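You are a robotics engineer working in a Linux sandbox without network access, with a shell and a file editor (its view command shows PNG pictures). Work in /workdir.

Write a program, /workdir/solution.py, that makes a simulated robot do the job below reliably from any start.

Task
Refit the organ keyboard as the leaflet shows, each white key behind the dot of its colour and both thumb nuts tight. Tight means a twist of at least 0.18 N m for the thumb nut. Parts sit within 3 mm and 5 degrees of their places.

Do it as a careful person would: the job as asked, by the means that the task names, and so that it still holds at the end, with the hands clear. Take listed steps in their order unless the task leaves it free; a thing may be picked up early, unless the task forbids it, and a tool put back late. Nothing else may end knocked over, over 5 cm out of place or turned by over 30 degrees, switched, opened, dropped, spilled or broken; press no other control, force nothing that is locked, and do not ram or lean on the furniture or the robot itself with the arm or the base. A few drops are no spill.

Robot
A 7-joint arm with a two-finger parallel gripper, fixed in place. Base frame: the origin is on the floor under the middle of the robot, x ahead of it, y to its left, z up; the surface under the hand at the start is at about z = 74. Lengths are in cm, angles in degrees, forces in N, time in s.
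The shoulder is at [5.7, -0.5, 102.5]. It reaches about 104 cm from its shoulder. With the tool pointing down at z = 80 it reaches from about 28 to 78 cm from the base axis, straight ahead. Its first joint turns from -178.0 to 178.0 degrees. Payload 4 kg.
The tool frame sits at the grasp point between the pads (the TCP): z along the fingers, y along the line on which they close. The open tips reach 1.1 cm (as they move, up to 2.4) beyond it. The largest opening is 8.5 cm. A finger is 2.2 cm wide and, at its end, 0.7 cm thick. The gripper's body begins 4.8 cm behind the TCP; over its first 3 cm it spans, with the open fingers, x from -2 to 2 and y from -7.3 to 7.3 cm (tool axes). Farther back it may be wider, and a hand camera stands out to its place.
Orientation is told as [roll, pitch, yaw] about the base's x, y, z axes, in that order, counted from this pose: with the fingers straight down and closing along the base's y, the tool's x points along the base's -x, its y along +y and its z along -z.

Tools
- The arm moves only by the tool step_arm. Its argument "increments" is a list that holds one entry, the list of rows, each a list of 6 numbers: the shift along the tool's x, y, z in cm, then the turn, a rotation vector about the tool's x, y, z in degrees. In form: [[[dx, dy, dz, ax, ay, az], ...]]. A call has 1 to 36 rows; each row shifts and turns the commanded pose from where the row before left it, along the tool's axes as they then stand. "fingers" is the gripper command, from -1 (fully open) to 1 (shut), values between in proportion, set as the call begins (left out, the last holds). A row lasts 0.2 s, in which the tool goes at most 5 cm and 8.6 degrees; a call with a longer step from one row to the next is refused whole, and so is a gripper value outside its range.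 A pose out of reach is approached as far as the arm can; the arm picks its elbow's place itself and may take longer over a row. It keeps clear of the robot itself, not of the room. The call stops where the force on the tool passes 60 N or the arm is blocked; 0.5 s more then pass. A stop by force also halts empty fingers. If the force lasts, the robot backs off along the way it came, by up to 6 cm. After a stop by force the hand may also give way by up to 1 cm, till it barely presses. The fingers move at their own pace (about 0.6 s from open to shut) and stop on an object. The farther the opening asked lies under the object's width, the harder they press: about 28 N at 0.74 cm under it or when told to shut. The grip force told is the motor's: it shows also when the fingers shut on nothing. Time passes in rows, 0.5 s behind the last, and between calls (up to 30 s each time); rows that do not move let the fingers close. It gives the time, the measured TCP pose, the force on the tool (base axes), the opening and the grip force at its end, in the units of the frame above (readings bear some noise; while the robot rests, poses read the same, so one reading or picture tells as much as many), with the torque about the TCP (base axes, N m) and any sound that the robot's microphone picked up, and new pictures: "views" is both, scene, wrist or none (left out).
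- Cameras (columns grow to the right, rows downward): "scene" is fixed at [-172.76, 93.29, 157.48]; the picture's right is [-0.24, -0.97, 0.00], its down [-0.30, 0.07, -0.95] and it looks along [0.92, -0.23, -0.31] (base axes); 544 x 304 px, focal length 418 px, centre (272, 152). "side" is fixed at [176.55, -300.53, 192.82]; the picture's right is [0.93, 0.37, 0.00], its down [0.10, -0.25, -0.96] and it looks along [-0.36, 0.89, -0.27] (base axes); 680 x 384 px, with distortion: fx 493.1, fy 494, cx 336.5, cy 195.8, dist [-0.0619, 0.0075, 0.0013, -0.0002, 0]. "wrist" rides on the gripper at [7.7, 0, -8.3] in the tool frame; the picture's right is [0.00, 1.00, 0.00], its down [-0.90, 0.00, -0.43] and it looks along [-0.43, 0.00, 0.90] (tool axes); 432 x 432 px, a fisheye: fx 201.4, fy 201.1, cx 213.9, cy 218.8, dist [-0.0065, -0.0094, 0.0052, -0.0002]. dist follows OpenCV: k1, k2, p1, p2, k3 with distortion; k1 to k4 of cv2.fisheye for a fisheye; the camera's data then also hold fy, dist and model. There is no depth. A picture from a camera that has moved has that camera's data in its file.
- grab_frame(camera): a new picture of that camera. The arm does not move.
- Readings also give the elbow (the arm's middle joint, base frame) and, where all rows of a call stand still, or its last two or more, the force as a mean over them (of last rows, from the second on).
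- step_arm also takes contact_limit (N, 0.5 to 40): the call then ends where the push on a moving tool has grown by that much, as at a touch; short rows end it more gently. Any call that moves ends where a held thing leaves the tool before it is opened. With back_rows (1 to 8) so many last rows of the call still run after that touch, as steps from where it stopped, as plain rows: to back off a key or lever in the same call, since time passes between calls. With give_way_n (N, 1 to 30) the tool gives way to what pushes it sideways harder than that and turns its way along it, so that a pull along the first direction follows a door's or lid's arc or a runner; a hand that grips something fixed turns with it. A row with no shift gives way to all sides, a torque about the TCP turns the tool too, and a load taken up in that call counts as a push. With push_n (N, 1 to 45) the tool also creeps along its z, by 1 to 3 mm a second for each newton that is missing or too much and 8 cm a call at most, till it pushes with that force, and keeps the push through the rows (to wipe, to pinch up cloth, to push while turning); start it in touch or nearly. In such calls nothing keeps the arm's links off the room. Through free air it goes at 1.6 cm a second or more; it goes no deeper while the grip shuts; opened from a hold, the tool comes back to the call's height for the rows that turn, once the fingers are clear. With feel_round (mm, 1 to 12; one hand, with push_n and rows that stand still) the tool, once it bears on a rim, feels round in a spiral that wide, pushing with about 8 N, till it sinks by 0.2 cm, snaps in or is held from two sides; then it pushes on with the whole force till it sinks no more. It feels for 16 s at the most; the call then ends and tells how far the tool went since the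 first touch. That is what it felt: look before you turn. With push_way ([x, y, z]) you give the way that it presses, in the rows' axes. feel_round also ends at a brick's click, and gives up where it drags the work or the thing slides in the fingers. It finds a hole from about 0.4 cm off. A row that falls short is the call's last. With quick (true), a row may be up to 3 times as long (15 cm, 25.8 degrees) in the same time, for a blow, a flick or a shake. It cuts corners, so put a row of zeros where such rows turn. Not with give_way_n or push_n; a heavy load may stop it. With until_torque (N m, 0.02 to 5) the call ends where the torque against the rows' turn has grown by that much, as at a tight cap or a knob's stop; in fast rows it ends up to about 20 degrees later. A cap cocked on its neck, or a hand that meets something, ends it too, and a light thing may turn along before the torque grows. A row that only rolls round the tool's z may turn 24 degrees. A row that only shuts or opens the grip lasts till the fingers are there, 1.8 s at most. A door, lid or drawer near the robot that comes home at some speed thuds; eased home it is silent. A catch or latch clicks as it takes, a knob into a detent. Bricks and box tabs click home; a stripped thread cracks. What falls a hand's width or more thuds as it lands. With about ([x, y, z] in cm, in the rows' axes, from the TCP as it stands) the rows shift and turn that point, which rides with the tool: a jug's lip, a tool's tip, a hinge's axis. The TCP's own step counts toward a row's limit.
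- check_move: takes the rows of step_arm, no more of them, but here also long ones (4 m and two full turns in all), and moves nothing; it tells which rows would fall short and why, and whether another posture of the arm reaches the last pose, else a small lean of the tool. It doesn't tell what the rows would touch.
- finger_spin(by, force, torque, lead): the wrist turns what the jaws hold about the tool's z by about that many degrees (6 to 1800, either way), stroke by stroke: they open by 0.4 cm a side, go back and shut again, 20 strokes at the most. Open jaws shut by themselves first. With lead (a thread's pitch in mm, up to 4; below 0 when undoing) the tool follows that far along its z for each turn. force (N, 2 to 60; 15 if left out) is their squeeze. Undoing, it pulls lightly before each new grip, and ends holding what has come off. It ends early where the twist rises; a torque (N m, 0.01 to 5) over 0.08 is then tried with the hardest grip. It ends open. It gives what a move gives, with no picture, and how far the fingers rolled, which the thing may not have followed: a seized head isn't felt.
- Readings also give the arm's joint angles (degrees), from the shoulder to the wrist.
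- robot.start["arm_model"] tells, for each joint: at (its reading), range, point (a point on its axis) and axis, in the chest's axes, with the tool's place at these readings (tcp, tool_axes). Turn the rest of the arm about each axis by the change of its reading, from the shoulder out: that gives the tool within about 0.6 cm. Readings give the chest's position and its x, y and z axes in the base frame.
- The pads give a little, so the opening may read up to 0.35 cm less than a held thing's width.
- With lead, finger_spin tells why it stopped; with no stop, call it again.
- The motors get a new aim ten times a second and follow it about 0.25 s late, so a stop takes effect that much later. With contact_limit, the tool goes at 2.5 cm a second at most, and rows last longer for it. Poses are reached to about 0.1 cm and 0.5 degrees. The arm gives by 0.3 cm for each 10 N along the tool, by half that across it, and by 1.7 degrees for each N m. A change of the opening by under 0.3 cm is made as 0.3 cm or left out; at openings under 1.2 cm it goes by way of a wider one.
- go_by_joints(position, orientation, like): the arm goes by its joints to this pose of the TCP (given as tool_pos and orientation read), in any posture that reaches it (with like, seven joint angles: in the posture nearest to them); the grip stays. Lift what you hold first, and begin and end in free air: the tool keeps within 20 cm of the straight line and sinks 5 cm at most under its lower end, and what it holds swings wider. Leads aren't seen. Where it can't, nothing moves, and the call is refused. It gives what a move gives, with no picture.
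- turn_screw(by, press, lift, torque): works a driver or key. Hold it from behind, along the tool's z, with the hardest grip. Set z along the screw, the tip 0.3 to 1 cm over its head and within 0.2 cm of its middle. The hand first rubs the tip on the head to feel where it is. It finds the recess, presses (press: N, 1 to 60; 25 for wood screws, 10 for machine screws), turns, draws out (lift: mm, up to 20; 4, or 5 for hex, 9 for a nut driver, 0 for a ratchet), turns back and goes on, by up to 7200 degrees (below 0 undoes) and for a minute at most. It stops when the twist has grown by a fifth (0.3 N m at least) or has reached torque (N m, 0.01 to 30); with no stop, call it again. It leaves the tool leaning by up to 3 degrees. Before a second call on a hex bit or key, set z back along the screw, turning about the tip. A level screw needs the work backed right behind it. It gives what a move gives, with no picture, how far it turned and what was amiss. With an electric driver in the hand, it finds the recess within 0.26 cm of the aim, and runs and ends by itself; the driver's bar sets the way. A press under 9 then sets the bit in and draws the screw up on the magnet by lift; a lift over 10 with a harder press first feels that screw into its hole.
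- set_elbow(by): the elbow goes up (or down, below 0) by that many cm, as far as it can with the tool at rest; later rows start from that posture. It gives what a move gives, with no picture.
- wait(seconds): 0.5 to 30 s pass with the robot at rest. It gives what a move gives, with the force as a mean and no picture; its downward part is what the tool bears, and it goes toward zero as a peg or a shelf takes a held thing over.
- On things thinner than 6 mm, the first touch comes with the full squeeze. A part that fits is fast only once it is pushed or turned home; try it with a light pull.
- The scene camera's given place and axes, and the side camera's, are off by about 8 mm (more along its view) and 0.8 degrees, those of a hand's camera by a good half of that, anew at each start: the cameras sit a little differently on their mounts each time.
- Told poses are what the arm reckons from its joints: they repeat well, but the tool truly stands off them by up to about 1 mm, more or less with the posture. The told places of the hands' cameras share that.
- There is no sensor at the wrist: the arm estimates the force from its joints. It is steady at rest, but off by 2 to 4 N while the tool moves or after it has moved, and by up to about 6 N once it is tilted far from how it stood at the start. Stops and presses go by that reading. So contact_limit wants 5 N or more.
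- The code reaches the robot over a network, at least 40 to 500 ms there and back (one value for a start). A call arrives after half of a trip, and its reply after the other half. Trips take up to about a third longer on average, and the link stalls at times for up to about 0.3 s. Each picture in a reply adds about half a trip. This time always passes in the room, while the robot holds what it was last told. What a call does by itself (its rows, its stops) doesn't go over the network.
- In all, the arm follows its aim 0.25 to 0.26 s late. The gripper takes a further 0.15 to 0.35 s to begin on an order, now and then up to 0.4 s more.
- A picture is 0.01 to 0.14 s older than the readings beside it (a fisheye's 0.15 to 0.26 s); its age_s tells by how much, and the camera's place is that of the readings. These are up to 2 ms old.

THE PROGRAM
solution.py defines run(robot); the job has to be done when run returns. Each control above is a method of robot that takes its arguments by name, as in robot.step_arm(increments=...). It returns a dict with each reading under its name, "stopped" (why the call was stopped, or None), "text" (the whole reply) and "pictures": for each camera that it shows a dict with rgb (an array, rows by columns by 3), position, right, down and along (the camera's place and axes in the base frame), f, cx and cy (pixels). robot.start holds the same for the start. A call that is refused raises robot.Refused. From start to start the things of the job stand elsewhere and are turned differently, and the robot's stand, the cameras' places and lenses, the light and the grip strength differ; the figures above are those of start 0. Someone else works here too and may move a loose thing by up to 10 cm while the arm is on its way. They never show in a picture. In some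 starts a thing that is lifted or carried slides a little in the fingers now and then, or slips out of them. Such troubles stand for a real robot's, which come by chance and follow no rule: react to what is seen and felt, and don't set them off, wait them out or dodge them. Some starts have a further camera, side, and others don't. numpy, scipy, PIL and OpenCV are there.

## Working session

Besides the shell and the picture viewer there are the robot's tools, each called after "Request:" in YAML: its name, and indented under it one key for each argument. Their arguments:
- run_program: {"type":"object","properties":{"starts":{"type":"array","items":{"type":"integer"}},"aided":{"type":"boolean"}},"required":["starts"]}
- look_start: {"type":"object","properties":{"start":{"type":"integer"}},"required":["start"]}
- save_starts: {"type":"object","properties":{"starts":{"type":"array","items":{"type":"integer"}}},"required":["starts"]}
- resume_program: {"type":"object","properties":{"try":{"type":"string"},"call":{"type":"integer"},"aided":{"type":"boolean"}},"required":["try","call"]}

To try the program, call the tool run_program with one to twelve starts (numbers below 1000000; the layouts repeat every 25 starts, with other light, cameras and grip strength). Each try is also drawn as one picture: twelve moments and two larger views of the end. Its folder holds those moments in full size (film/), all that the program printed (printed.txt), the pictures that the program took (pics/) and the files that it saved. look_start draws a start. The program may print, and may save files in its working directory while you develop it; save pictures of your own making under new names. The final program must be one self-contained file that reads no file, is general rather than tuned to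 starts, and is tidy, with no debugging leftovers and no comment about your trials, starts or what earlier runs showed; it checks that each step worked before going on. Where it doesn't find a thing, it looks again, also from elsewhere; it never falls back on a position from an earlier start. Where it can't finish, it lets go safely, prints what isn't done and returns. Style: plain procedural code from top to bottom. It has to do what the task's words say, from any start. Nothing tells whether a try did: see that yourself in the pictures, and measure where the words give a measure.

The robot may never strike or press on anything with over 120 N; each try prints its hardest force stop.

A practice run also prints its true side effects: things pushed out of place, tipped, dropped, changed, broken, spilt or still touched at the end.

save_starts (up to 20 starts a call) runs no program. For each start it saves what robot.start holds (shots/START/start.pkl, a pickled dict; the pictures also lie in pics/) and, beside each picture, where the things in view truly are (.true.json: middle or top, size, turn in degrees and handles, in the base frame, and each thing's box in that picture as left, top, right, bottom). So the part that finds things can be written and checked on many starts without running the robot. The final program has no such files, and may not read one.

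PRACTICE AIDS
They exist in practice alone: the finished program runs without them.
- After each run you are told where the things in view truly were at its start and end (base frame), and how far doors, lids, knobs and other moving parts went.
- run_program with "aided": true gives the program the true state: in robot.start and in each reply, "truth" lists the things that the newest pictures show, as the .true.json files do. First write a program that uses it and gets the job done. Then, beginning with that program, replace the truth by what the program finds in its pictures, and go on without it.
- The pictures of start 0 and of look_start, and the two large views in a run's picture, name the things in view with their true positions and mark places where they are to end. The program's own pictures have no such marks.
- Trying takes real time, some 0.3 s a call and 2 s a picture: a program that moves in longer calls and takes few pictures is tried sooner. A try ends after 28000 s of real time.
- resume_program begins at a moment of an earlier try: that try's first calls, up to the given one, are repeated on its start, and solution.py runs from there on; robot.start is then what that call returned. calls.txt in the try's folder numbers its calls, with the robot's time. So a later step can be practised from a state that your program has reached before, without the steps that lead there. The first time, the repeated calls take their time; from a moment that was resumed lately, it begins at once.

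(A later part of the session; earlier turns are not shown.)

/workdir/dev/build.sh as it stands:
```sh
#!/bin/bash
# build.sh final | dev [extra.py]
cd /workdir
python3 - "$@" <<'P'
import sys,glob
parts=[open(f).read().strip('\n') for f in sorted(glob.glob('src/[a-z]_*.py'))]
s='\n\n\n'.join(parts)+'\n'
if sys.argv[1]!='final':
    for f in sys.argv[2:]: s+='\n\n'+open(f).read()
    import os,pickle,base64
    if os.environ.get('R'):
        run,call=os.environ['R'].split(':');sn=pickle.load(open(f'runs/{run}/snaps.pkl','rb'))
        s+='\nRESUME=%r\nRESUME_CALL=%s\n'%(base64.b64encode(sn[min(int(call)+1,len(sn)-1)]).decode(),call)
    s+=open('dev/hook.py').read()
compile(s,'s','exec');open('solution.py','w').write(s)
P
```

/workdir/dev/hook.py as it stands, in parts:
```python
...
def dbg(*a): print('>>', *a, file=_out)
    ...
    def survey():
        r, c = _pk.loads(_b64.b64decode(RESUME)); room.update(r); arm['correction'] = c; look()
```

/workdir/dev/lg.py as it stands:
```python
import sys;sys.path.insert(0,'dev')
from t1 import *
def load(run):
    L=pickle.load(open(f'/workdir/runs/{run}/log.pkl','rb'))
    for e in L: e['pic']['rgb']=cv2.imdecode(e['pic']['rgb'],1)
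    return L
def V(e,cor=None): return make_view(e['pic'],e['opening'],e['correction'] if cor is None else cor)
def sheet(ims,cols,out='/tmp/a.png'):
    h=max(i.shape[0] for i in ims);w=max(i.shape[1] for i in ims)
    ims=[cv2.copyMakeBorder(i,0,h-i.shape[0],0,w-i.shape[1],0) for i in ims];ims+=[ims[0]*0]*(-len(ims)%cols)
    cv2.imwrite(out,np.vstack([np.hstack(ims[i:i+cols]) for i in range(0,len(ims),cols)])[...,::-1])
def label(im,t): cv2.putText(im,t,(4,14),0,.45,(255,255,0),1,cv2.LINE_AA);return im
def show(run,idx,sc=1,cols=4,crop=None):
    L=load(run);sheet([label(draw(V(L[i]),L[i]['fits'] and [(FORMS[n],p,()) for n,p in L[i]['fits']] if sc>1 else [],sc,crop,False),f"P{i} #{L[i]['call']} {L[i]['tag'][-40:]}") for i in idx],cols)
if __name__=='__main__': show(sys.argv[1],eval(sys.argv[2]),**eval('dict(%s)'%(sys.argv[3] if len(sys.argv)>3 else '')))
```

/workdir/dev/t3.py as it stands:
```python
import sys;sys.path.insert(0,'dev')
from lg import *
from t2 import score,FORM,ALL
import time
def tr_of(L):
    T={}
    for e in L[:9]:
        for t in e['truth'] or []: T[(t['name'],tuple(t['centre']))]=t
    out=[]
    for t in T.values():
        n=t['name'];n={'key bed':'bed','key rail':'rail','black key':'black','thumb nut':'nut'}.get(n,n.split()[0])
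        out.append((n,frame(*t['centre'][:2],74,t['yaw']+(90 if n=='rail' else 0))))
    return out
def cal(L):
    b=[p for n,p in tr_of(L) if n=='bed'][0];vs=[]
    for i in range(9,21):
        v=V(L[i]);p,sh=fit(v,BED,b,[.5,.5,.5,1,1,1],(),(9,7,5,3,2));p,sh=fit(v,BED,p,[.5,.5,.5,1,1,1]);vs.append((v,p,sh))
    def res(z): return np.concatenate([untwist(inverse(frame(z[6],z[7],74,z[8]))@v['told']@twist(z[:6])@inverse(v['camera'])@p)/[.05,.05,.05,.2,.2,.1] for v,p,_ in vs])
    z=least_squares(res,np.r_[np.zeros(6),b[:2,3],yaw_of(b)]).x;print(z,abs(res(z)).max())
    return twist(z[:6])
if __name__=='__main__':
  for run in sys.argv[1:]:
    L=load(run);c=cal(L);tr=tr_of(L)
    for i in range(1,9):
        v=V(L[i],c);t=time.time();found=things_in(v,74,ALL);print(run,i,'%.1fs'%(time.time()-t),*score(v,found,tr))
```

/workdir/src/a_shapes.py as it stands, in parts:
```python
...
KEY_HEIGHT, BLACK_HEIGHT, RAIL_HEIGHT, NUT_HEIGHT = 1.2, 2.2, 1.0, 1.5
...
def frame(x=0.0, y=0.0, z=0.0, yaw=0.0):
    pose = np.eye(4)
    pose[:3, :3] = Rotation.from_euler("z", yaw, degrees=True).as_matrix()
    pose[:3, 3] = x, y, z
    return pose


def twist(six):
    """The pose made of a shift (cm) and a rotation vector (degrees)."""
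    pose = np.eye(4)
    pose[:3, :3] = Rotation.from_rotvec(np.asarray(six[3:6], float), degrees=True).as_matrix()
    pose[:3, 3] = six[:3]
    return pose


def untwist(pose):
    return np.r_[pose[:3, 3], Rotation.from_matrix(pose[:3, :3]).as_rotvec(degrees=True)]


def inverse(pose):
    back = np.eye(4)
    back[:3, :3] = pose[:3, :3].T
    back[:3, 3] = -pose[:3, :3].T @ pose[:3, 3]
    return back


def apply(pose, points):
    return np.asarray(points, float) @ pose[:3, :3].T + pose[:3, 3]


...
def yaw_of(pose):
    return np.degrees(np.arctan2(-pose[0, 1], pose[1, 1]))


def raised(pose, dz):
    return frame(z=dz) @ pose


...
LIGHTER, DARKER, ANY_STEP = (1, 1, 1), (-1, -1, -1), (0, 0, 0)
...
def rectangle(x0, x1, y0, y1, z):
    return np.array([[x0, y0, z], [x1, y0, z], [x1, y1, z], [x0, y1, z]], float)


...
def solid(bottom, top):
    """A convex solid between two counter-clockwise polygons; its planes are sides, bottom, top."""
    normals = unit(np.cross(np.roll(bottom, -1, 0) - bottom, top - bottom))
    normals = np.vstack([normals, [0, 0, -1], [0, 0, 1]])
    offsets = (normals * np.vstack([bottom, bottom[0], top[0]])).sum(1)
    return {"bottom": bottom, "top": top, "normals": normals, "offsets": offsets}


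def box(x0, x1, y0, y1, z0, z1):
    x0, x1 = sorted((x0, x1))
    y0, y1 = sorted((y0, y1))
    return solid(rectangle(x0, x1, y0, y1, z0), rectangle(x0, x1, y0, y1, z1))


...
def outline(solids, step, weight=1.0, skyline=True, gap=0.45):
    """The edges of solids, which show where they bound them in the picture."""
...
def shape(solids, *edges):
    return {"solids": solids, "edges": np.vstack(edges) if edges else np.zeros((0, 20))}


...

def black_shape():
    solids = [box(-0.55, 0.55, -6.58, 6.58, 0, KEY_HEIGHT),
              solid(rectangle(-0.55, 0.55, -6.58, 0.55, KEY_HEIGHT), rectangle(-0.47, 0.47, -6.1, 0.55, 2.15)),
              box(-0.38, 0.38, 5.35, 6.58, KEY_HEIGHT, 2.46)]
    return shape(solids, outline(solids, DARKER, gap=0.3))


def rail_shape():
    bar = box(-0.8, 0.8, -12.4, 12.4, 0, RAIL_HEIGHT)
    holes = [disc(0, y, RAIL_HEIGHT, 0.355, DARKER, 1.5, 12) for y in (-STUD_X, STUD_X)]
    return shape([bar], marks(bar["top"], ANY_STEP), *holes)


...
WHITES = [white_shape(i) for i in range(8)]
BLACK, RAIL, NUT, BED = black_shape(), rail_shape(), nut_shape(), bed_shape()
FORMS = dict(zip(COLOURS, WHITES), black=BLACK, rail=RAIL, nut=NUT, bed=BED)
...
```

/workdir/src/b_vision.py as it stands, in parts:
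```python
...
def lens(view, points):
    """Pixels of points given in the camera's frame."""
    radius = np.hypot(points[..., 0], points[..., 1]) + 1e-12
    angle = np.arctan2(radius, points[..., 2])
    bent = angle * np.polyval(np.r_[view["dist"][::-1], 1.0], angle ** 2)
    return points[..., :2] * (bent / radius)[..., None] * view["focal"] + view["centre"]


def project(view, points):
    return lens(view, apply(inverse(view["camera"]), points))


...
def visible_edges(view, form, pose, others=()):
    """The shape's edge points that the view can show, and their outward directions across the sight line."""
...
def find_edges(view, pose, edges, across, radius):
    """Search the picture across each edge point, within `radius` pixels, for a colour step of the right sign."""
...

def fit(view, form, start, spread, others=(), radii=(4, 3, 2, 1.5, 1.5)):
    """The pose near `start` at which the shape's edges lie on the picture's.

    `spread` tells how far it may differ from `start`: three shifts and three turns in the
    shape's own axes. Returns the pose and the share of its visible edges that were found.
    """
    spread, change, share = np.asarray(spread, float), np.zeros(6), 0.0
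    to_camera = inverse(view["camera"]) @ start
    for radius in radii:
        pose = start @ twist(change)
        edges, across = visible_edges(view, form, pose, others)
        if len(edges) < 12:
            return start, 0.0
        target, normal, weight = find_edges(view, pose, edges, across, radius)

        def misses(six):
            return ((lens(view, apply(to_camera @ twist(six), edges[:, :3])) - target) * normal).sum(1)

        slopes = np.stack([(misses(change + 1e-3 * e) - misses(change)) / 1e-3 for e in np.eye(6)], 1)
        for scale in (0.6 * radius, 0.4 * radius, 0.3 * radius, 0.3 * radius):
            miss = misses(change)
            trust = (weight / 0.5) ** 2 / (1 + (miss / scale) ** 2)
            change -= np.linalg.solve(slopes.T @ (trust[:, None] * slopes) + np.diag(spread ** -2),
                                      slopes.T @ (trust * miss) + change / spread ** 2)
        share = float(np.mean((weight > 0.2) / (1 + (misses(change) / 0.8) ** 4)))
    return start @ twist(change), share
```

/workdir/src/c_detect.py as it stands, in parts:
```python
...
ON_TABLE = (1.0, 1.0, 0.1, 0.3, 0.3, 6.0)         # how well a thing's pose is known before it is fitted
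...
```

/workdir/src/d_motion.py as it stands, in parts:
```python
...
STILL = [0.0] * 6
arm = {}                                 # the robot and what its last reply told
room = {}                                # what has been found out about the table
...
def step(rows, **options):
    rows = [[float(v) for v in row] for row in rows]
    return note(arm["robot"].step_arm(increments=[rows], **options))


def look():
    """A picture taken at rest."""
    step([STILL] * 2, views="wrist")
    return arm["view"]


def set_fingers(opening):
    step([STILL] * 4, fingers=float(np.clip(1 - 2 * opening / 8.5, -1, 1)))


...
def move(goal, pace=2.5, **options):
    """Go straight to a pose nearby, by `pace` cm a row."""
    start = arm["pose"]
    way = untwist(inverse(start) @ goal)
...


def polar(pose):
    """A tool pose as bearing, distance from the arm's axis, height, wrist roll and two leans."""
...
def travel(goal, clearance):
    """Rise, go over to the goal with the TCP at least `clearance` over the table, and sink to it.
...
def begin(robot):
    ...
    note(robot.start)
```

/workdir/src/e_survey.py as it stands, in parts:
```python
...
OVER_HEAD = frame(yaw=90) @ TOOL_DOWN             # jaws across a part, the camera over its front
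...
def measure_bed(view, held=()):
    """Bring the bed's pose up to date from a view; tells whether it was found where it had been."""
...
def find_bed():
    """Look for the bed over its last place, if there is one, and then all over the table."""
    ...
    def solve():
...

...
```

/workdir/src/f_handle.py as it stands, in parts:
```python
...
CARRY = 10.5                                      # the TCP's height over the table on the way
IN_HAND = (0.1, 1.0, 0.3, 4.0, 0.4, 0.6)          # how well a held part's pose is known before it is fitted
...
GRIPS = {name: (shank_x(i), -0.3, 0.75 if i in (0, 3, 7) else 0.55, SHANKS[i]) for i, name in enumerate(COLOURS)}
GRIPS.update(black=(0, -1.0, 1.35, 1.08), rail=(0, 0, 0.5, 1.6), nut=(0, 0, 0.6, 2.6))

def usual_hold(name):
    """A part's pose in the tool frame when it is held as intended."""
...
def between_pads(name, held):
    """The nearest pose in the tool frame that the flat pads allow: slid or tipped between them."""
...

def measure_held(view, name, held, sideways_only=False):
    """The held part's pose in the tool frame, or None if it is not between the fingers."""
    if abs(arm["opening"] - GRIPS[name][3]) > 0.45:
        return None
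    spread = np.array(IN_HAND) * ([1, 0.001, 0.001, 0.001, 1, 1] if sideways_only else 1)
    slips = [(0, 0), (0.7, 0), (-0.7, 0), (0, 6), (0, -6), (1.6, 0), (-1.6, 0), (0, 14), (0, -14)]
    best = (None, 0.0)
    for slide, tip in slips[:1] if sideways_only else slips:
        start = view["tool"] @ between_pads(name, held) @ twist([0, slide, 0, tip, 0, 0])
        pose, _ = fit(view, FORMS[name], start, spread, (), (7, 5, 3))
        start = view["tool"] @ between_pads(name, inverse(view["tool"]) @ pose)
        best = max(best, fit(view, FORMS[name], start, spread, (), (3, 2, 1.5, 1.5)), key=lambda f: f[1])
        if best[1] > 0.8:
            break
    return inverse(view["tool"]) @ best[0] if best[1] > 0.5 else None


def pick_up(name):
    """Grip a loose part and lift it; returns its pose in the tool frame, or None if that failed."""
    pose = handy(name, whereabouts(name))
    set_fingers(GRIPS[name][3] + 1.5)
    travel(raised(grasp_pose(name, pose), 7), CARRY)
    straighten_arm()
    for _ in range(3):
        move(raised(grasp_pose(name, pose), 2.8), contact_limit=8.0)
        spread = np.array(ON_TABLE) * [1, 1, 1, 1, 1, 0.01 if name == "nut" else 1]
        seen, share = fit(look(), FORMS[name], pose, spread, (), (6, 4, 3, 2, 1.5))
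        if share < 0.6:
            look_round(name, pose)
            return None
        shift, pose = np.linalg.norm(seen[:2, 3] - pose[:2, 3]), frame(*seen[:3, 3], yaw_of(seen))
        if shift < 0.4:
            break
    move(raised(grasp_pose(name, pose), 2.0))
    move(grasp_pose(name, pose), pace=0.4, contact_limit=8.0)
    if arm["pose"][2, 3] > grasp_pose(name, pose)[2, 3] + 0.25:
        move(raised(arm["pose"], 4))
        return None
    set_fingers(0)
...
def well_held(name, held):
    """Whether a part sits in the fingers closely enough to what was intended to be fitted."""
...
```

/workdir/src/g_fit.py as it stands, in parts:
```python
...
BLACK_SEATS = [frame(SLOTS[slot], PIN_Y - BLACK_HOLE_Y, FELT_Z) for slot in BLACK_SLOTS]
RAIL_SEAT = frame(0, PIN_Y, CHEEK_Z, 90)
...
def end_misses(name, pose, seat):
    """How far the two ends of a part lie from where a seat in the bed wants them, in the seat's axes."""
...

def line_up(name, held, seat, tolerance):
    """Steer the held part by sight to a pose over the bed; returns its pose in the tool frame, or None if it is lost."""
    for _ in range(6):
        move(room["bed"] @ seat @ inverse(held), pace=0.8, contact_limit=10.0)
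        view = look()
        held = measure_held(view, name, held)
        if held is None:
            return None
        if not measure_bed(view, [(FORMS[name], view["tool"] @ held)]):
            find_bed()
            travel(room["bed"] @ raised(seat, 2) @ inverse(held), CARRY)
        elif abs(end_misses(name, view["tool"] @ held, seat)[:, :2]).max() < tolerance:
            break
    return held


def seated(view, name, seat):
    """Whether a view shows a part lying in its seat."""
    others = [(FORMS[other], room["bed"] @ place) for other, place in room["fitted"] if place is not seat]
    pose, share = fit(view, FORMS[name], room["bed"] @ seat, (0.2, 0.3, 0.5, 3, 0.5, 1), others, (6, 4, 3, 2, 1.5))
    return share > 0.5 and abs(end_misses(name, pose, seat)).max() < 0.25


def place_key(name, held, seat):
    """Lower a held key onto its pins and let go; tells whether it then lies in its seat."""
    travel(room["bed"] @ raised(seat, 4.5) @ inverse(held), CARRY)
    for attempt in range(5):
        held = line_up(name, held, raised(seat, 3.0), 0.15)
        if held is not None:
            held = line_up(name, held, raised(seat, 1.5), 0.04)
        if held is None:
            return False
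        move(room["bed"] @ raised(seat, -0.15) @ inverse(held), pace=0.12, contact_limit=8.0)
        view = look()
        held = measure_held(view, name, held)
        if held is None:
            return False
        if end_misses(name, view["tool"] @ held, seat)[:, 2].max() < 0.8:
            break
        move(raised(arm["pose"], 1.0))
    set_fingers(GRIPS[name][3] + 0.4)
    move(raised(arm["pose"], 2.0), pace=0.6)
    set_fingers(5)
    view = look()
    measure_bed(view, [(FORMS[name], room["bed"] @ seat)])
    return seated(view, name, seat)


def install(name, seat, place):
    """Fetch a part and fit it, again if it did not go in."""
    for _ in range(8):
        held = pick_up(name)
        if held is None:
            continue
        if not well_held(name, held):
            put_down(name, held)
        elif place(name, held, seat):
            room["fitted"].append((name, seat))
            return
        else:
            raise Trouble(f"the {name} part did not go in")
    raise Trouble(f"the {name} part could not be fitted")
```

```bash
cd /workdir && python3 - <<'E'
p='src/a_shapes.py';s=open(p).read()
s=s.replace("box(-0.55, 0.55, -6.58, 6.58, 0, KEY_HEIGHT)","box(-0.54, 0.54, -6.58, 6.58, 0, KEY_HEIGHT)").replace("solid(rectangle(-0.55, 0.55, -6.58, 0.55, KEY_HEIGHT)","solid(rectangle(-0.54, 0.54, -6.58, 0.55, KEY_HEIGHT)")
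open(p,'w').write(s)
p='src/f_handle.py';s=open(p).read()
s=s.replace("black=(0, -1.0, 1.35, 1.08)","black=(0, -1.0, 0.95, 1.1)")
s=s.replace("""        shift, pose = np.linalg.norm(seen[:2, 3] - pose[:2, 3]), frame(*seen[:3, 3], yaw_of(seen))""","""        shift, pose = np.linalg.norm(seen[:2, 3] - pose[:2, 3]), frame(*seen[:2, 3], room["table_z"], yaw_of(seen))""")
s=s.replace("""np.array(ON_TABLE) * [1, 1, 1, 1, 1, 0.01 if""","""np.array(ON_TABLE) * [1, 1, 0.2, 0.2, 0.2, 0.01 if""")
open(p,'w').write(s)
E
cat > dev/x6.py <<'E'
def run(robot):
    begin(robot)
    survey()
    base = raised(arm["pose"], 2); move(base); base = arm["pose"]
    def show(t):
        dbg(t, np.round(untwist(inverse(base) @ arm["pose"]), 3).tolist())
    for ax in (0, 1, 5):
        k = 4 if ax == 5 else 1
        for d in (0, .03, .03, .03, .03, -.03, -.03, -.03, -.03, .1, -.1, .1, -.1, 0):
            r = np.zeros(6); r[ax] = d * k
            step([r / 2] * 2); show(f'ax{ax} {d*k}')
    for d in (1, 1, -1, -1, 1, -1):
        step([[0, 0, d / 8, 0, 0, 0]] * 8); show(f'z {d}')
        step([STILL] * 5); show('still')
E
R=009_start2:286 dev/build.sh dev dev/x6.py
```

```text
(no output)
```

Request:
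resume_program:
  try: "009_start2"
  call: 286

```text
start 2: the program ran to its end; ended at 601 s after 56 calls; force stops 0; side effects: none; picture: runs/010_start2/film.png
truly, at the start (base frame, cm): key bed middle [53.7, 10.7, 77.0], turned -99.0 degrees; red dot key middle [44.4, -19.2, 75.2], turned -95.0 degrees; orange dot key middle [45.1, 27.7, 75.2], turned -90.0 degrees; yellow dot key middle [45.4, -6.7, 75.2], turned -87.0 degrees; green dot key middle [47.3, 43.4, 75.2], turned -91.0 degrees; teal dot key middle [45.2, 33.0, 75.2], turned -84.0 degrees; blue dot key middle [59.8, -25.0, 75.2], turned -98.0 degrees; purple dot key middle [42.0, 39.4, 75.2], turned -90.0 degrees; pink dot key middle [46.6, -12.6, 75.2], turned -83.0 degrees; black key middle [59.0, 35.8, 75.2], turned 4.0 degrees; black key middle [65.2, 35.1, 75.2], turned -14.0 degrees; black key middle [40.4, -30.0, 75.2], turned -75.0 degrees; black key middle [40.1, 50.0, 75.2], turned -117.0 degrees; black key middle [59.2, -13.8, 75.2], turned -171.0 degrees; key rail middle [36.5, 10.4, 74.5], turned -92.0 degrees; thumb nut middle [66.9, -10.3, 74.7], turned -14.0 degrees
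truly, at the end (base frame, cm): key bed middle [53.7, 10.7, 77.0], turned -99.0 degrees; red dot key middle [55.8, 18.7, 77.7], turned -99.0 degrees; orange dot key middle [55.5, 16.4, 77.7], turned -99.0 degrees; yellow dot key middle [55.1, 14.1, 77.7], turned -99.0 degrees; green dot key middle [54.7, 11.8, 77.7], turned -99.0 degrees; teal dot key middle [54.3, 9.5, 77.7], turned -99.0 degrees; blue dot key middle [54.0, 7.1, 77.7], turned -99.0 degrees; purple dot key middle [53.5, 4.8, 77.7], turned -99.0 degrees; pink dot key middle [53.2, 2.4, 77.7], turned -99.0 degrees; black key middle [59.0, 35.8, 75.2], turned 4.0 degrees; black key middle [65.2, 35.1, 75.2], turned -14.0 degrees; black key middle [40.4, -30.0, 75.2], turned -75.0 degrees; black key middle [40.1, 50.0, 75.2], turned -117.0 degrees; black key middle [59.2, -13.8, 75.2], turned -171.0 degrees; key rail middle [36.5, 10.4, 74.5], turned -92.0 degrees; leaflet middle [85.3, 13.0, 87.3], turned -77.0 degrees
cpu 0.30934778499999993
```

```bash
cd /workdir; grep ">>" runs/010_start2/trace.txt
```

```text
>> ax0 0 [-0.003, -0.02, 0.02, 0.0, 0.0, 0.0]
>> ax0 0.03 [-0.003, -0.02, 0.02, 0.0, 0.0, 0.0]
>> ax0 0.03 [-0.003, -0.02, 0.02, 0.0, 0.0, 0.0]
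>> ax0 0.03 [-0.003, -0.02, 0.02, 0.0, 0.0, 0.0]
>> ax0 0.03 [-0.003, -0.02, 0.02, 0.0, 0.0, 0.0]
>> ax0 -0.03 [-0.003, -0.02, 0.02, 0.0, 0.0, 0.0]
>> ax0 -0.03 [-0.003, -0.02, 0.02, 0.0, 0.0, 0.0]
>> ax0 -0.03 [-0.003, -0.02, 0.02, 0.0, 0.0, 0.0]
>> ax0 -0.03 [-0.003, -0.02, 0.02, 0.0, 0.0, 0.0]
>> ax0 0.1 [-0.003, -0.02, 0.02, 0.0, 0.0, 0.0]
>> ax0 -0.1 [-0.003, -0.02, 0.02, 0.0, 0.0, 0.0]
>> ax0 0.1 [-0.003, -0.02, 0.02, 0.0, 0.0, 0.0]
>> ax0 -0.1 [-0.003, -0.02, 0.02, 0.0, 0.0, 0.0]
>> ax0 0 [-0.003, -0.02, 0.02, 0.0, 0.0, 0.0]
>> ax1 0 [-0.003, -0.02, 0.02, 0.0, 0.0, 0.0]
>> ax1 0.03 [-0.003, -0.02, 0.02, 0.0, 0.0, 0.0]
>> ax1 0.03 [-0.003, -0.02, 0.02, 0.0, 0.0, 0.0]
>> ax1 0.03 [-0.003, -0.02, 0.02, 0.0, 0.0, 0.0]
>> ax1 0.03 [-0.081, 0.064, 0.021, 0.0, 0.0, 0.0]
>> ax1 -0.03 [-0.081, 0.064, 0.011, 0.0, 0.0, 0.0]
>> ax1 -0.03 [-0.082, 0.054, 0.011, 0.0, 0.0, 0.0]
>> ax1 -0.03 [0.007, -0.021, 0.03, 0.0, 0.0, 0.0]
>> ax1 -0.03 [0.007, -0.021, 0.03, 0.0, 0.0, 0.0]
>> ax1 0.1 [-0.051, 0.059, 0.031, 0.0, 0.0, 0.0]
>> ax1 -0.1 [-0.001, -0.01, 0.03, 0.0, 0.0, 0.0]
>> ax1 0.1 [-0.072, 0.052, 0.021, 0.0, 0.0, 0.0]
>> ax1 -0.1 [0.017, -0.023, 0.03, 0.0, 0.0, 0.0]
>> ax1 0 [0.018, -0.013, 0.03, 0.0, 0.0, 0.0]
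>> ax5 0 [0.018, -0.013, 0.03, 0.0, 0.0, 0.0]
>> ax5 0.12 [0.018, -0.013, 0.03, 0.0, 0.0, 0.0]
>> ax5 0.12 [0.018, -0.013, 0.03, 0.0, 0.0, 0.0]
>> ax5 0.12 [0.018, -0.013, 0.03, 0.0, 0.0, 0.0]
>> ax5 0.12 [0.007, -0.021, 0.02, 0.005, -0.001, 0.5]
>> ax5 -0.12 [0.007, -0.021, 0.01, 0.005, -0.001, 0.5]
>> ax5 -0.12 [0.017, -0.023, 0.01, 0.0, 0.0, 0.0]
>> ax5 -0.12 [0.008, -0.011, -0.0, 0.0, 0.0, 0.0]
>> ax5 -0.12 [0.008, -0.011, 0.01, 0.0, 0.0, 0.0]
>> ax5 0.4 [0.008, -0.011, -0.01, 0.006, -0.002, 0.6]
>> ax5 -0.4 [0.018, -0.013, 0.02, 0.0, 0.0, 0.0]
>> ax5 0.4 [0.01, -0.001, -0.01, 0.006, -0.002, 0.6]
>> ax5 -0.4 [0.018, -0.013, 0.01, 0.0, 0.0, 0.0]
>> ax5 0 [0.01, -0.002, -0.0, 0.0, 0.0, 0.0]
>> z 1 [-0.074, -0.019, 0.931, 0.0, 0.0, 0.0]
>> still [-0.071, 0.0, 0.911, 0.0, 0.0, 0.0]
>> z 1 [0.011, -0.054, 1.92, 0.0, 0.0, 0.0]
>> still [-0.06, 0.008, 1.891, 0.0, 0.0, 0.0]
>> z -1 [-0.091, 0.004, 0.921, 0.0, 0.0, 0.0]
>> still [-0.082, -0.008, 0.951, 0.0, 0.0, 0.0]
>> z -1 [-0.003, -0.02, 0.02, 0.0, 0.0, 0.0]
>> still [-0.003, -0.02, 0.04, 0.0, 0.0, 0.0]
>> z 1 [-0.048, 0.017, 0.981, 0.001, -0.0, 0.1]
>> still [-0.046, 0.027, 0.971, 0.0, 0.0, 0.0]
>> z -1 [-0.043, -0.013, -0.01, 0.0, 0.0, 0.0]
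>> still [-0.033, -0.015, 0.01, 0.0, 0.0, 0.0]
```

```bash
cd /workdir
python3 - <<'E'
p='src/g_fit.py';s=open(p).read()
a=s.index("def line_up");b=s.index("def seated")
s=s[:a]+'''def line_up(name, held, seat, tolerance, sideways_only=False):
    """Steer the held part by sight to a pose over the bed; returns its pose in the tool frame, or None if it is lost."""
    for _ in range(4):
        move(room["bed"] @ seat @ inverse(held), pace=0.8, contact_limit=10.0)
        view = look()
        held = measure_held(view, name, held, sideways_only)
        if held is None or not well_held(name, held):
            return held
        if not measure_bed(view, [(FORMS[name], view["tool"] @ held)]):
            find_bed()
            travel(room["bed"] @ raised(seat, 2) @ inverse(held), CARRY)
        elif abs(end_misses(name, view["tool"] @ held, seat)[:, :2]).max() < tolerance:
            break
    return held


'''+s[b:]
a=s.index("def place_key");b=s.index("def install")
s=s[:a]+'''def place_key(name, held, seat):
    """Lower a held key onto its pins and let go; tells whether it then lies in its seat."""
    dark = name == "black"
    viewing = seat @ frame(0, -2.5 if dark else 0, 3.0)          # a black key's ends show against the white heads
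    travel(room["bed"] @ raised(viewing, 1.5) @ inverse(held), CARRY)
    for attempt in range(5):
        held = line_up(name, held, viewing, 0.3)
        if held is None or not well_held(name, held):
            return False
        held = line_up(name, held, raised(seat, 1.5), 0.09, dark)
        if held is None or not well_held(name, held):
            return False
        move(room["bed"] @ raised(seat, -0.15) @ inverse(held), pace=0.12, contact_limit=8.0)
        view = look()
        held = measure_held(view, name, held, dark)
        if held is None:
            return False
        if end_misses(name, view["tool"] @ held, seat)[:, 2].max() < (0.5 if dark else 0.8):
            break
        move(raised(arm["pose"], 1.5))
    set_fingers(GRIPS[name][3] + 0.4)
    move(raised(arm["pose"], 2.0), pace=0.6)
    set_fingers(5)
    view = look()
    measure_bed(view, [(FORMS[name], room["bed"] @ seat)])
    return seated(view, name, seat)


'''+s[b:]
open(p,'w').write(s)
E
cat > dev/x7.py <<'E'
def run(robot):
    begin(robot)
    survey()
    for seat in BLACK_SEATS:
        install("black", seat, place_key)
    travel(raised(room["bed"] @ frame(0, 2), 11) @ OVER_HEAD, 11); look()
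    held = pick_up("rail")
    seat = min((RAIL_SEAT, RAIL_SEAT @ frame(yaw=180)), key=lambda s: abs(abs(polar(room["bed"] @ s @ OVER_HEAD)[3]) - 90))
    travel(room["bed"] @ raised(seat, 4.5) @ inverse(held), CARRY)
    held = line_up("rail", held, seat @ frame(2, 0, 3.0), 0.3)
    held = line_up("rail", held, raised(seat, 2.6), 0.07)
    move(room["bed"] @ raised(seat, -0.15) @ inverse(held), pace=0.12, contact_limit=7.0)
    view = look(); held = measure_held(view, "rail", held); end_misses("rail", view["tool"] @ held, seat)
E
R=009_start2:286 dev/build.sh dev dev/x7.py
```

```text
(no output)
```

Request:
resume_program:
  try: "009_start2"
  call: 286

```text
start 2: the program ran to its end; ended at 589 s after 28 calls; force stops 0; side effects: none; picture: runs/011_start2/film.png
truly, at the start (base frame, cm): key bed middle [53.7, 10.7, 77.0], turned -99.0 degrees; red dot key middle [44.4, -19.2, 75.2], turned -95.0 degrees; orange dot key middle [45.1, 27.7, 75.2], turned -90.0 degrees; yellow dot key middle [45.4, -6.7, 75.2], turned -87.0 degrees; green dot key middle [47.3, 43.4, 75.2], turned -91.0 degrees; teal dot key middle [45.2, 33.0, 75.2], turned -84.0 degrees; blue dot key middle [59.8, -25.0, 75.2], turned -98.0 degrees; purple dot key middle [42.0, 39.4, 75.2], turned -90.0 degrees; pink dot key middle [46.6, -12.6, 75.2], turned -83.0 degrees; black key middle [59.0, 35.8, 75.2], turned 4.0 degrees; black key middle [65.2, 35.1, 75.2], turned -14.0 degrees; black key middle [40.4, -30.0, 75.2], turned -75.0 degrees; black key middle [40.1, 50.0, 75.2], turned -117.0 degrees; black key middle [59.2, -13.8, 75.2], turned -171.0 degrees; key rail middle [36.5, 10.4, 74.5], turned -92.0 degrees; thumb nut middle [66.9, -10.3, 74.7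], turned -14.0 degrees
truly, at the end (base frame, cm): key bed middle [53.7, 10.7, 77.0], turned -99.0 degrees; red dot key middle [55.8, 18.7, 77.7], turned -99.0 degrees; orange dot key middle [55.5, 16.4, 77.7], turned -99.0 degrees; yellow dot key middle [55.1, 14.1, 77.7], turned -99.0 degrees; green dot key middle [54.7, 11.8, 77.7], turned -99.0 degrees; teal dot key middle [54.3, 9.5, 77.7], turned -99.0 degrees; blue dot key middle [54.0, 7.1, 77.7], turned -99.0 degrees; purple dot key middle [53.5, 4.8, 77.7], turned -99.0 degrees; pink dot key middle [53.2, 2.4, 77.7], turned -99.0 degrees; black key middle [59.0, 35.8, 75.2], turned 4.0 degrees; black key middle [65.2, 35.1, 75.2], turned -14.0 degrees; black key middle [40.4, -30.0, 75.2], turned -75.0 degrees; black key middle [40.1, 50.0, 75.2], turned -117.0 degrees; black key middle [57.9, 17.4, 77.7], turned -99.0 degrees; key rail middle [36.5, 10.4, 74.5], turned -92.0 degrees; thumb nut middle [66.9, -10.3, 74.7], turned -14.0 degrees
Traceback (most recent call last):
  File "solution.py", line 1071, in run
    _run(robot)
    ~~~~^^^^^^^
  File "solution.py", line 1033, in run
    install("black", seat, place_key)
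    ~~~~~~~^^^^^^^^^^^^^^^^^^^^^^^^^^
  File "solution.py", line 1025, in install
    raise Trouble(f"the {name} part did not go in")
<run_path>.Trouble: the black part did not go in

cpu 0.73537803
```

```bash
cd /workdir; grep ">>\|stopped" runs/011_start2/trace.txt | cut -c1-150
```

```text
>> held black [-0.02 -0.1  -0.07  0.72 -0.11  0.03] share 0.94
>> PICK black True
>> held black [-0.   -0.07 -0.18  1.72 -0.1   0.02] share 0.92
>> bed True [ 53.7   10.78  74.03  -0.06  -0.01 -99.1 ] share 0.90
>> ends black [-0.06  0.02 -0.31 -0.1   0.02 -0.11]
>> held black [ 0.02 -0.07 -0.18  1.72 -0.03  0.4 ] share 0.63
>> bed True [ 53.72  10.75  74.02  -0.05   0.03 -99.07] share 0.79
>> ends black [ 0.03 -0.02  0.03  0.03 -0.02 -0.01]
>> held black [ 0.02 -0.07 -0.18  1.72 -0.22  0.23] share 0.56
>> ends black [ 0.02 -0.03  0.11  0.05 -0.03  0.11]
>> bed True [ 53.73  10.78  74.01  -0.06  -0.03 -99.04] share 0.80
>> ends black [-0.09 -0.66  3.79 -0.08 -0.72  2.57]
>> SEATED black False share 0.67
```

```bash
cd /workdir && python3 dev/lg.py 011_start2 "[2,3,4,5,6]" "sc=3,cols=5,crop=(150,70,280,380)"
```

```text
(no output)
```

View /tmp/a.png

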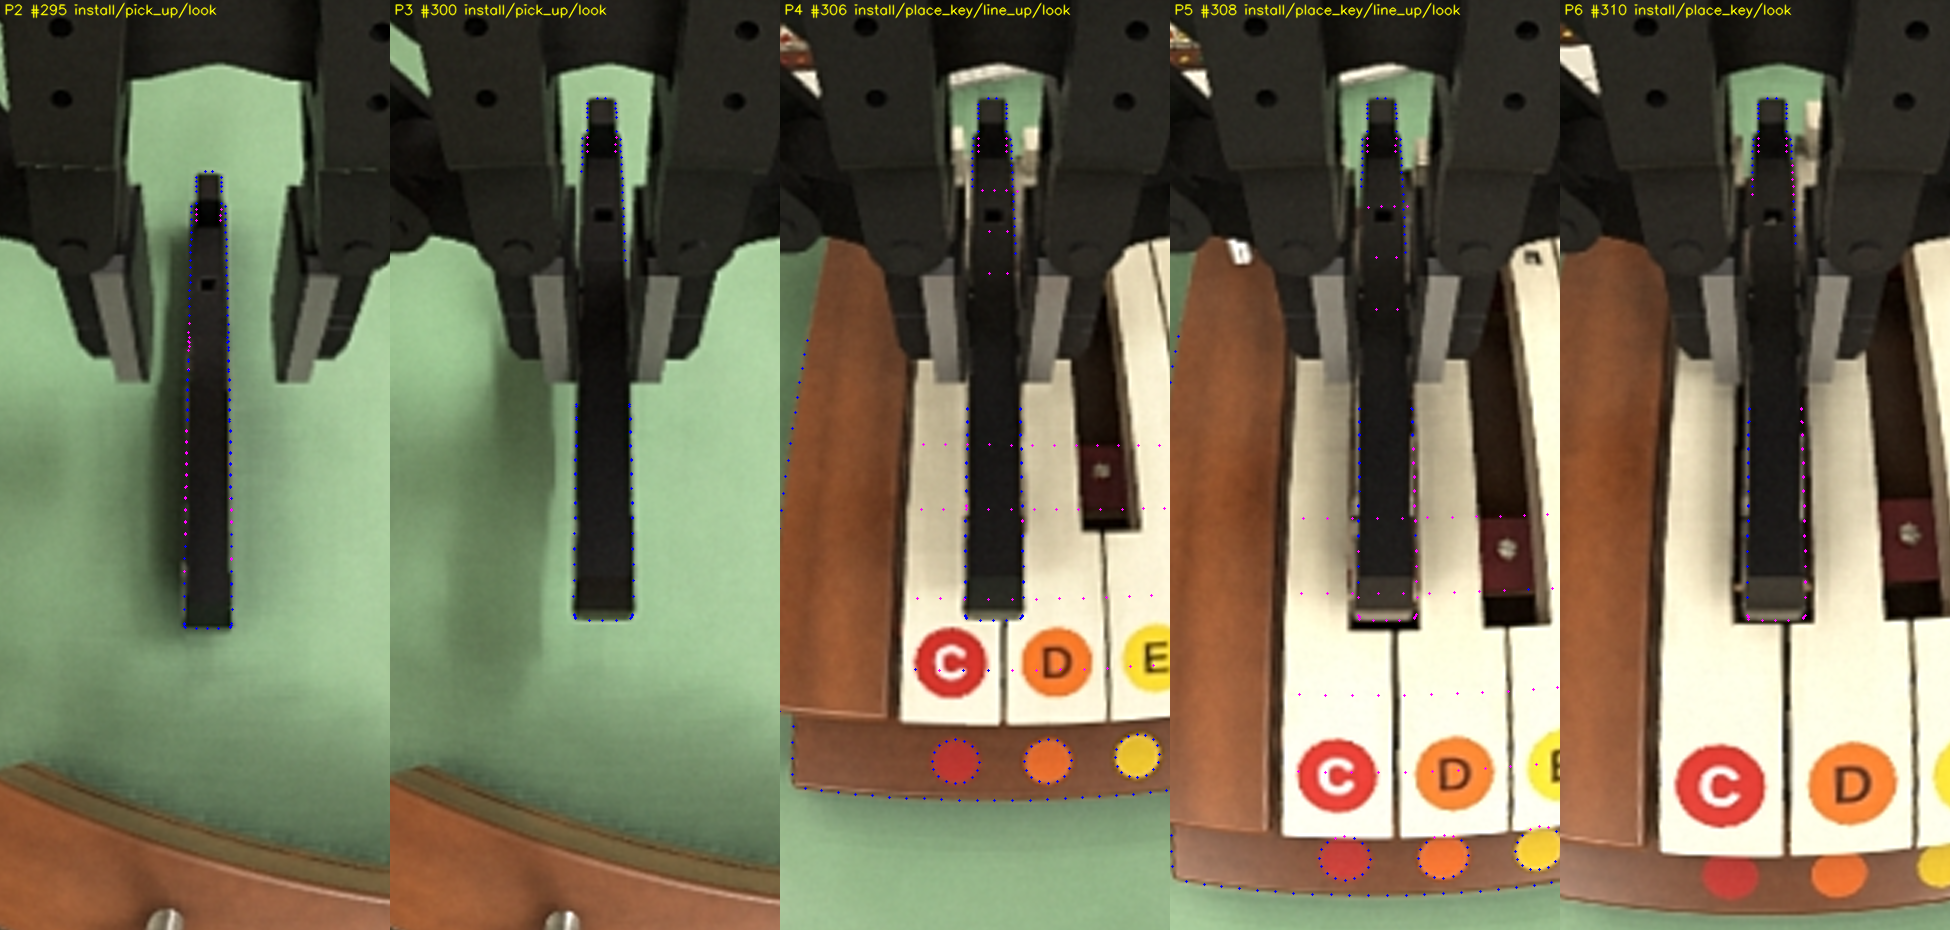

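```bash
cd /workdir && python3 - <<'E'
p='src/a_shapes.py';s=open(p).read()
a=s.index("def black_shape");b=s.index("def rail_shape")
s=s[:a]+'''def black_shape(above):
    """A black key with its edges above this height; in its dark slot only the highest ones stand out."""
    solids = [box(-0.55, 0.55, -6.58, 6.58, 0, KEY_HEIGHT),
              solid(rectangle(-0.55, 0.55, -6.58, 0.55, KEY_HEIGHT), rectangle(-0.47, 0.47, -6.1, 0.55, 2.15)),
              box(-0.38, 0.38, 5.35, 6.58, KEY_HEIGHT, 2.46)]
    edges = np.vstack([outline(solids[:2], DARKER, gap=0.3), outline(solids[2:], DARKER, gap=0.15)])
    return shape(solids, edges[edges[:, 2] > above])


'''+s[b:]
s=s.replace("BLACK, RAIL, NUT, BED = black_shape(), rail_shape()","BLACK, BLACK_TOP = black_shape(-1), black_shape(2.1)\nRAIL, NUT, BED = rail_shape()")
open(p,'w').write(s)

p='src/b_vision.py';s=open(p).read()
a=s.index("def fit(")
s=s[:a]+'''def fit(view, form, start, spread, others=(), radii=(4, 3, 2, 1.5, 1.5)):
    """The pose near `start` at which the shape's edges lie on the picture's.

    `spread` tells how far it may differ from `start`: three shifts and three turns in the
    shape's own axes. A seventh unknown is how far bright areas spill over dark ones.
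    Returns the pose and the share of the visible edges that were found.
    """
    spread, change, share = np.r_[spread, 0.2], np.zeros(7), 0.0
    to_camera = inverse(view["camera"]) @ start
    for radius in radii:
        pose = start @ twist(change)
        edges, across = visible_edges(view, form, pose, others)
        if len(edges) < 12:
            return start, 0.0
        target, normal, weight = find_edges(view, pose, edges, across, radius)
        spill = edges[:, 15] * (np.ptp(edges[:, 15:18], axis=1) == 0)

        def misses(guess):
            return ((lens(view, apply(to_camera @ twist(guess), edges[:, :3])) - target) * normal).sum(1) + guess[6] * spill

        slopes = np.stack([(misses(change + 1e-3 * e) - misses(change)) / 1e-3 for e in np.eye(7)], 1)
        for scale in (0.6 * radius, 0.4 * radius, 0.3 * radius, 0.3 * radius):
            miss = misses(change)
            trust = (weight / 0.5) ** 2 / (1 + (miss / scale) ** 2)
            change -= np.linalg.solve(slopes.T @ (trust[:, None] * slopes) + np.diag(spread ** -2),
                                      slopes.T @ (trust * miss) + change / spread ** 2)
        share = float(np.mean((weight > 0.2) / (1 + (misses(change) / 0.8) ** 4)))
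    return start @ twist(change), share
'''
open(p,'w').write(s)

p='src/f_handle.py';s=open(p).read()
a=s.index("def measure_held");b=s.index("def pick_up")
s=s[:a]+'''def measure_held(view, name, held, low=False):
    """The held part's pose in the tool frame, or None if it is not between the fingers.

    Of a black key that is `low` over its slot, only the knob can be followed.
    """
    if abs(arm["opening"] - GRIPS[name][3]) > 0.45:
        return None
    form, spread = FORMS[name], IN_HAND
    slips = [(0, 0), (0.7, 0), (-0.7, 0), (0, 6), (0, -6), (1.6, 0), (-1.6, 0), (0, 14), (0, -14)]
    if low and name == "black":
        form, spread, slips = BLACK_TOP, (0.02, 0.01, 0.01, 3, 0.05, 0.05), [(0, 0), (0, 4), (0, -4), (0, 9)]
    best = (None, 0.0)
    for slide, tip in slips:
        start = view["tool"] @ between_pads(name, held) @ twist([0, slide, 0, tip, 0, 0])
        pose, _ = fit(view, form, start, spread, (), (7, 5, 3))
        start = view["tool"] @ between_pads(name, inverse(view["tool"]) @ pose)
        best = max(best, fit(view, form, start, spread, (), (3, 2, 1.5, 1.5)), key=lambda f: f[1])
        if best[1] > 0.8:
            break
    return inverse(view["tool"]) @ best[0] if best[1] > 0.5 else None


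'''+s[b:]
open(p,'w').write(s)
E
cat > /tmp/t.py <<'E'
import sys;sys.path.insert(0,'dev')
from lg import *
L=load('011_start2')
for i in range(3,7):
    v=V(L[i]);arm['opening']=L[i]['opening']
    for so in (False,True):
        h=measure_held(v,'black',usual_hold('black'),so);print(i,so,h is not None and untwist(inverse(usual_hold('black'))@h),end=' ')
    print()
L=load('009_start2')
for i in (82,17,18,19,20,27,28,37,38,75,76):
    v=V(L[i]);arm['opening']=L[i]['opening'];n=L[i]['fits'][0][0]
    h=measure_held(v,n,usual_hold(n));print(i,n,h is not None and untwist(inverse(usual_hold(n))@h))
E
python3 /tmp/t.py; python3 dev/t3.py 2>&1 | tail -20
```

```text
3 False [-0.018 -0.066 -0.176  1.794 -0.067  0.069] 3 True [-0.022  0.    -0.    -0.737 -0.006  0.014] 
4 False [ 0.    -0.025 -0.32   3.045 -0.183  0.073] 4 True [-0.018 -0.    -0.    -0.922 -0.005  0.012] 
5 False [ 0.026 -0.386  0.273 -0.963 -0.048  0.485] 5 True [-0.018 -0.    -0.    -0.876 -0.005  0.012] 
6 False [ -0.054  -0.76    1.682 -12.689  -0.214  -0.229] 6 True [-0.018 -0.    -0.    -0.808 -0.005  0.012] 
82 black [-0.014 -0.004 -0.188  1.25   0.071  0.079]
17 red [-0.017 -0.032  0.03  -0.243  0.009  0.104]
18 red [-0.017 -0.034  0.035 -0.35   0.026 -0.049]
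19 red [-0.018 -0.032  0.031 -0.284  0.025 -0.036]
20 red [-0.015 -0.033  0.036 -0.385  0.028 -0.069]
27 orange [-0.018 -0.007  0.025 -0.586 -0.006 -0.064]
28 orange [-0.015 -0.009  0.041 -0.772 -0.013 -0.064]
37 yellow [-0.009 -0.019  0.025 -0.575 -0.048 -0.177]
38 yellow [-0.013 -0.018  0.011 -0.621 -0.056 -0.059]
75 pink [-0.015  0.029 -0.027 -0.272 -0.013 -0.172]
76 pink [-0.014  0.023 -0.001 -0.538 -0.017 -0.156]
```

```bash
cd /workdir && cat > /tmp/t.py <<'E'
import sys;sys.path.insert(0,'dev')
from lg import *
L=load('011_start2');L9=load('009_start2')
for e in (L9[82],L[3],L[4]):
    v=V(e);p=v['tool']@usual_hold('black')@frame(-.018)
    ed,ac=visible_edges(v,BLACK,p);t,n,w=find_edges(v,p,ed,ac,2.5);px=project(v,apply(p,ed[:,:3]));m=((t-px)*n).sum(1)
    G={}
    for k,mm,ww in zip(ed,m,w):
        if ww>.2: G.setdefault((round(k[0]*abs(k[4])+k[0]*abs(k[5]),2),int(np.floor(k[1]/1.5))*1.5,round(k[2],1) if abs(k[5])<.5 else 'v',int(abs(k[3])>.5)),[]).append(mm)
    print({k:round(float(np.median(x)),2) for k,x in sorted(G.items(),key=lambda kv:(kv[0][1],kv[0][0]))}.__repr__().replace('np.float64',''))
E
python3 /tmp/t.py; grep "set_fingers" runs/011_start2/trace.txt | head -3 | cut -c1-120
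```

```text
{((-0.55), -7.5, (1.2), 0): -0.7, ((-0.55), -7.5, 'v', 0): -0.21, ((-0.0), -7.5, (0.0), 1): 0.9, ((0.55), -7.5, 'v', 0): 0.13, ((0.55), -7.5, (1.2), 0): -0.28, ((-0.55), -6.0, (1.2), 0): -0.64, ((0.55), -6.0, (1.2), 0): -0.05, ((-0.55), -4.5, (1.2), 0): -0.23, ((0.55), -4.5, (1.2), 0): -0.31, ((-0.55), -3.0, (1.2), 0): -0.13, ((0.55), -3.0, (1.2), 0): -0.1, ((0.55), 0.0, (1.2), 0): -0.49, ((0.55), 1.5, (1.2), 0): -0.1, ((0.55), 3.0, (1.2), 0): -0.01, ((-0.55), 4.5, (1.2), 0): -0.38, ((-0.38), 4.5, (2.5), 0): -0.02, ((-0.38), 4.5, 'v', 0): 1.38, ((0.38), 4.5, 'v', 0): 1.29, ((0.38), 4.5, (2.5), 0): -0.11, ((0.55), 4.5, (1.2), 0): -0.22, ((-0.55), 6.0, (1.2), 0): -0.5, ((-0.38), 6.0, (2.5), 0): -0.24, ((0.0), 6.0, (2.5), 1): -0.76, ((0.38), 6.0, (2.5), 0): -0.11, ((0.55), 6.0, (1.2), 0): -0.33}
{((-0.55), -7.5, (1.2), 0): -0.65, ((-0.55), -7.5, 'v', 0): 0.32, ((-0.0), -7.5, (0.0), 1): 2.01, ((0.55), -7.5, 'v', 0): 0.47, ((0.55), -7.5, (1.2), 0): -0.35, ((-0.55), -6.0, (1.2), 0): -0.47, ((0.55), -6.0, (1.2), 0): -0.18, ((-0.55), -4.5, (1.2), 0): -0.1, ((0.55), -4.5, (1.2), 0): -0.44, ((-0.55), -3.0, (1.2), 0): 0.06, ((0.55), -3.0, (1.2), 0): -0.19, ((0.55), 0.0, (1.2), 0): -0.47, ((0.55), 1.5, (1.2), 0): -0.1, ((0.55), 3.0, (1.2), 0): -0.01, ((-0.55), 4.5, (1.2), 0): -0.34, ((-0.38), 4.5, (2.5), 0): 0.1, ((-0.38), 4.5, 'v', 0): 1.32, ((0.38), 4.5, 'v', 0): 1.32, ((0.38), 4.5, (2.5), 0): -0.24, ((0.55), 4.5, (1.2), 0): -0.19, ((-0.55), 6.0, (1.2), 0): -0.6, ((-0.38), 6.0, (2.5), 0): 0.11, ((0.0), 6.0, (2.5), 1): -0.6, ((0.38), 6.0, (2.5), 0): -0.24, ((0.55), 6.0, (1.2), 0): -0.3}
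{((-0.55), -7.5, (1.2), 0): -0.76, ((-0.55), -7.5, 'v', 0): 0.27, ((-0.0), -7.5, (0.0), 1): 2.03, ((0.55), -7.5, 'v', 0): 0.31, ((0.55), -7.5, (1.2), 0): -0.44, ((-0.55), -6.0, (1.2), 0): -0.71, ((0.55), -6.0, (1.2), 0): -0.19, ((-0.55), -4.5, (1.2), 0): -0.75, ((0.55), -4.5, (1.2), 0): -0.36, ((-0.55), -3.0, (1.2), 0): -0.67, ((0.55), -3.0, (1.2), 0): 0.05, ((0.55), 0.0, (1.2), 0): -0.39, ((0.55), 1.5, (1.2), 0): -0.02, ((0.55), 3.0, (1.2), 0): 0.29, ((-0.55), 4.5, (1.2), 0): -0.31, ((-0.38), 4.5, (2.5), 0): 0.09, ((-0.38), 4.5, 'v', 0): 1.33, ((0.38), 4.5, 'v', 0): 1.32, ((0.38), 4.5, (2.5), 0): -0.12, ((0.55), 4.5, (1.2), 0): -0.18, ((-0.55), 6.0, (1.2), 0): -0.61, ((-0.38), 6.0, (2.5), 0): 0.1, ((0.0), 6.0, (2.5), 1): -0.74, ((0.38), 6.0, (2.5), 0): -0.07, ((0.55), 6.0, (1.2), 0): -0.29}
  #288 t=537 install/pick_up/set_fingers p=[52.77  2.53 82.15] pol=[  3.  47. 168.   0.  -1.] w=2.64 F=[-1.9 -1.1 -0.6] 
  #298 t=560 install/pick_up/set_fingers p=[ 58.99 -12.88  77.37] pol=[-14.  55. 112.  -0.   0.] w=1.13 F=[-0.8 -0.5  0.
  #311 t=584 install/place_key/set_fingers p=[57.1  17.56 80.12] pol=[ 19.  54. 152.   1.   2.] w=1.51 F=[-1.3 -1.3  0.9
```

```bash
cd /workdir && python3 - <<'E'
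p='src/b_vision.py';s=open(p).read()
s=s.replace("""shape's own axes. A seventh unknown is how far bright areas spill over dark ones.
    Returns the pose and the share of the visible edges that were found.""","""shape's own axes. Returns the pose and the share of its visible edges that were found.""")
s=s.replace("np.r_[spread, 0.2], np.zeros(7)","np.asarray(spread, float), np.zeros(6)").replace("np.eye(7)","np.eye(6)")
s=s.replace("        spill = edges[:, 15] * (np.ptp(edges[:, 15:18], axis=1) == 0)\n","").replace(" + guess[6] * spill","").replace("misses(guess)","misses(six)").replace("twist(guess)","twist(six)")
open(p,'w').write(s)
p='src/f_handle.py';s=open(p).read()
s=s.replace('''    if low and name == "black":
        form, spread, slips = BLACK_TOP, (0.02, 0.01, 0.01, 3, 0.05, 0.05), [(0, 0), (0, 4), (0, -4), (0, 9)]
''','''    if name == "black":
        form, spread = (BLACK_TOP, (0.02, 0.002, 0.002, 3, 0.05, 0.05)) if low else (BLACK, (0.1, 1.0, 0.002, 4, 0.1, 0.3))
        slips = [slip for slip in slips if slip[0] == 0 or not low]
''')
open(p,'w').write(s)
p='src/g_fit.py';s=open(p).read()
s=s.replace("sideways_only","low")
s=s.replace('''    pose, share = fit(view, FORMS[name], room["bed"] @ seat, (0.2, 0.3, 0.5, 3, 0.5, 1), others, (6, 4, 3, 2, 1.5))
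''','''    form, spread = (BLACK_TOP, (0.02, 0.02, 0.5, 3, 0.1, 0.1)) if name == "black" else (FORMS[name], (0.2, 0.3, 0.5, 3, 0.5, 1))
    pose, share = fit(view, form, room["bed"] @ seat, spread, others, (6, 4, 3, 2, 1.5))
''')
s=s.replace('''    set_fingers(5)
    view = look()''','''    set_fingers(8.5 if dark else 5)
    if dark:
        move(raised(arm["pose"], 2.0) @ frame(0, 6 * np.sign(seat[0, 3])))
    view = look()''')
open(p,'w').write(s)
E
python3 - <<'E'
import sys;sys.path.insert(0,'/workdir/dev')
import os;os.chdir('/workdir')
from lg import *
print(OVER_HEAD)
L=load('011_start2')
for i in range(3,7):
    v=V(L[i]);arm['opening']=L[i]['opening']
    for so in (False,True):
        h=measure_held(v,'black',usual_hold('black'),so);print(i,so,h is not None and untwist(inverse(usual_hold('black'))@h),end=' ')
    print()
E
R=009_start2:286 dev/build.sh dev dev/x7.py
```

```text
[[-0. -1.  0.  0.]
 [-1.  0.  0.  0.]
 [ 0.  0. -1.  0.]
 [ 0.  0.  0.  1.]]
3 False [-0.023 -0.113 -0.001  0.239 -0.001  0.063] 3 True [-0.022  0.    -0.    -0.737 -0.006  0.014] 
4 False [-0.006 -0.118 -0.001  0.129 -0.011  0.107] 4 True [-0.018 -0.    -0.    -0.872 -0.005  0.012] 
5 False [ 0.028  0.621 -0.001 -5.016  0.013  0.431] 5 True [-0.018 -0.    -0.    -0.812 -0.005  0.012] 
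6 False [ -0.034   1.907   0.84  -20.069  -0.014  -0.404] 6 True [-0.018 -0.    -0.    -0.773 -0.005  0.012] 
```

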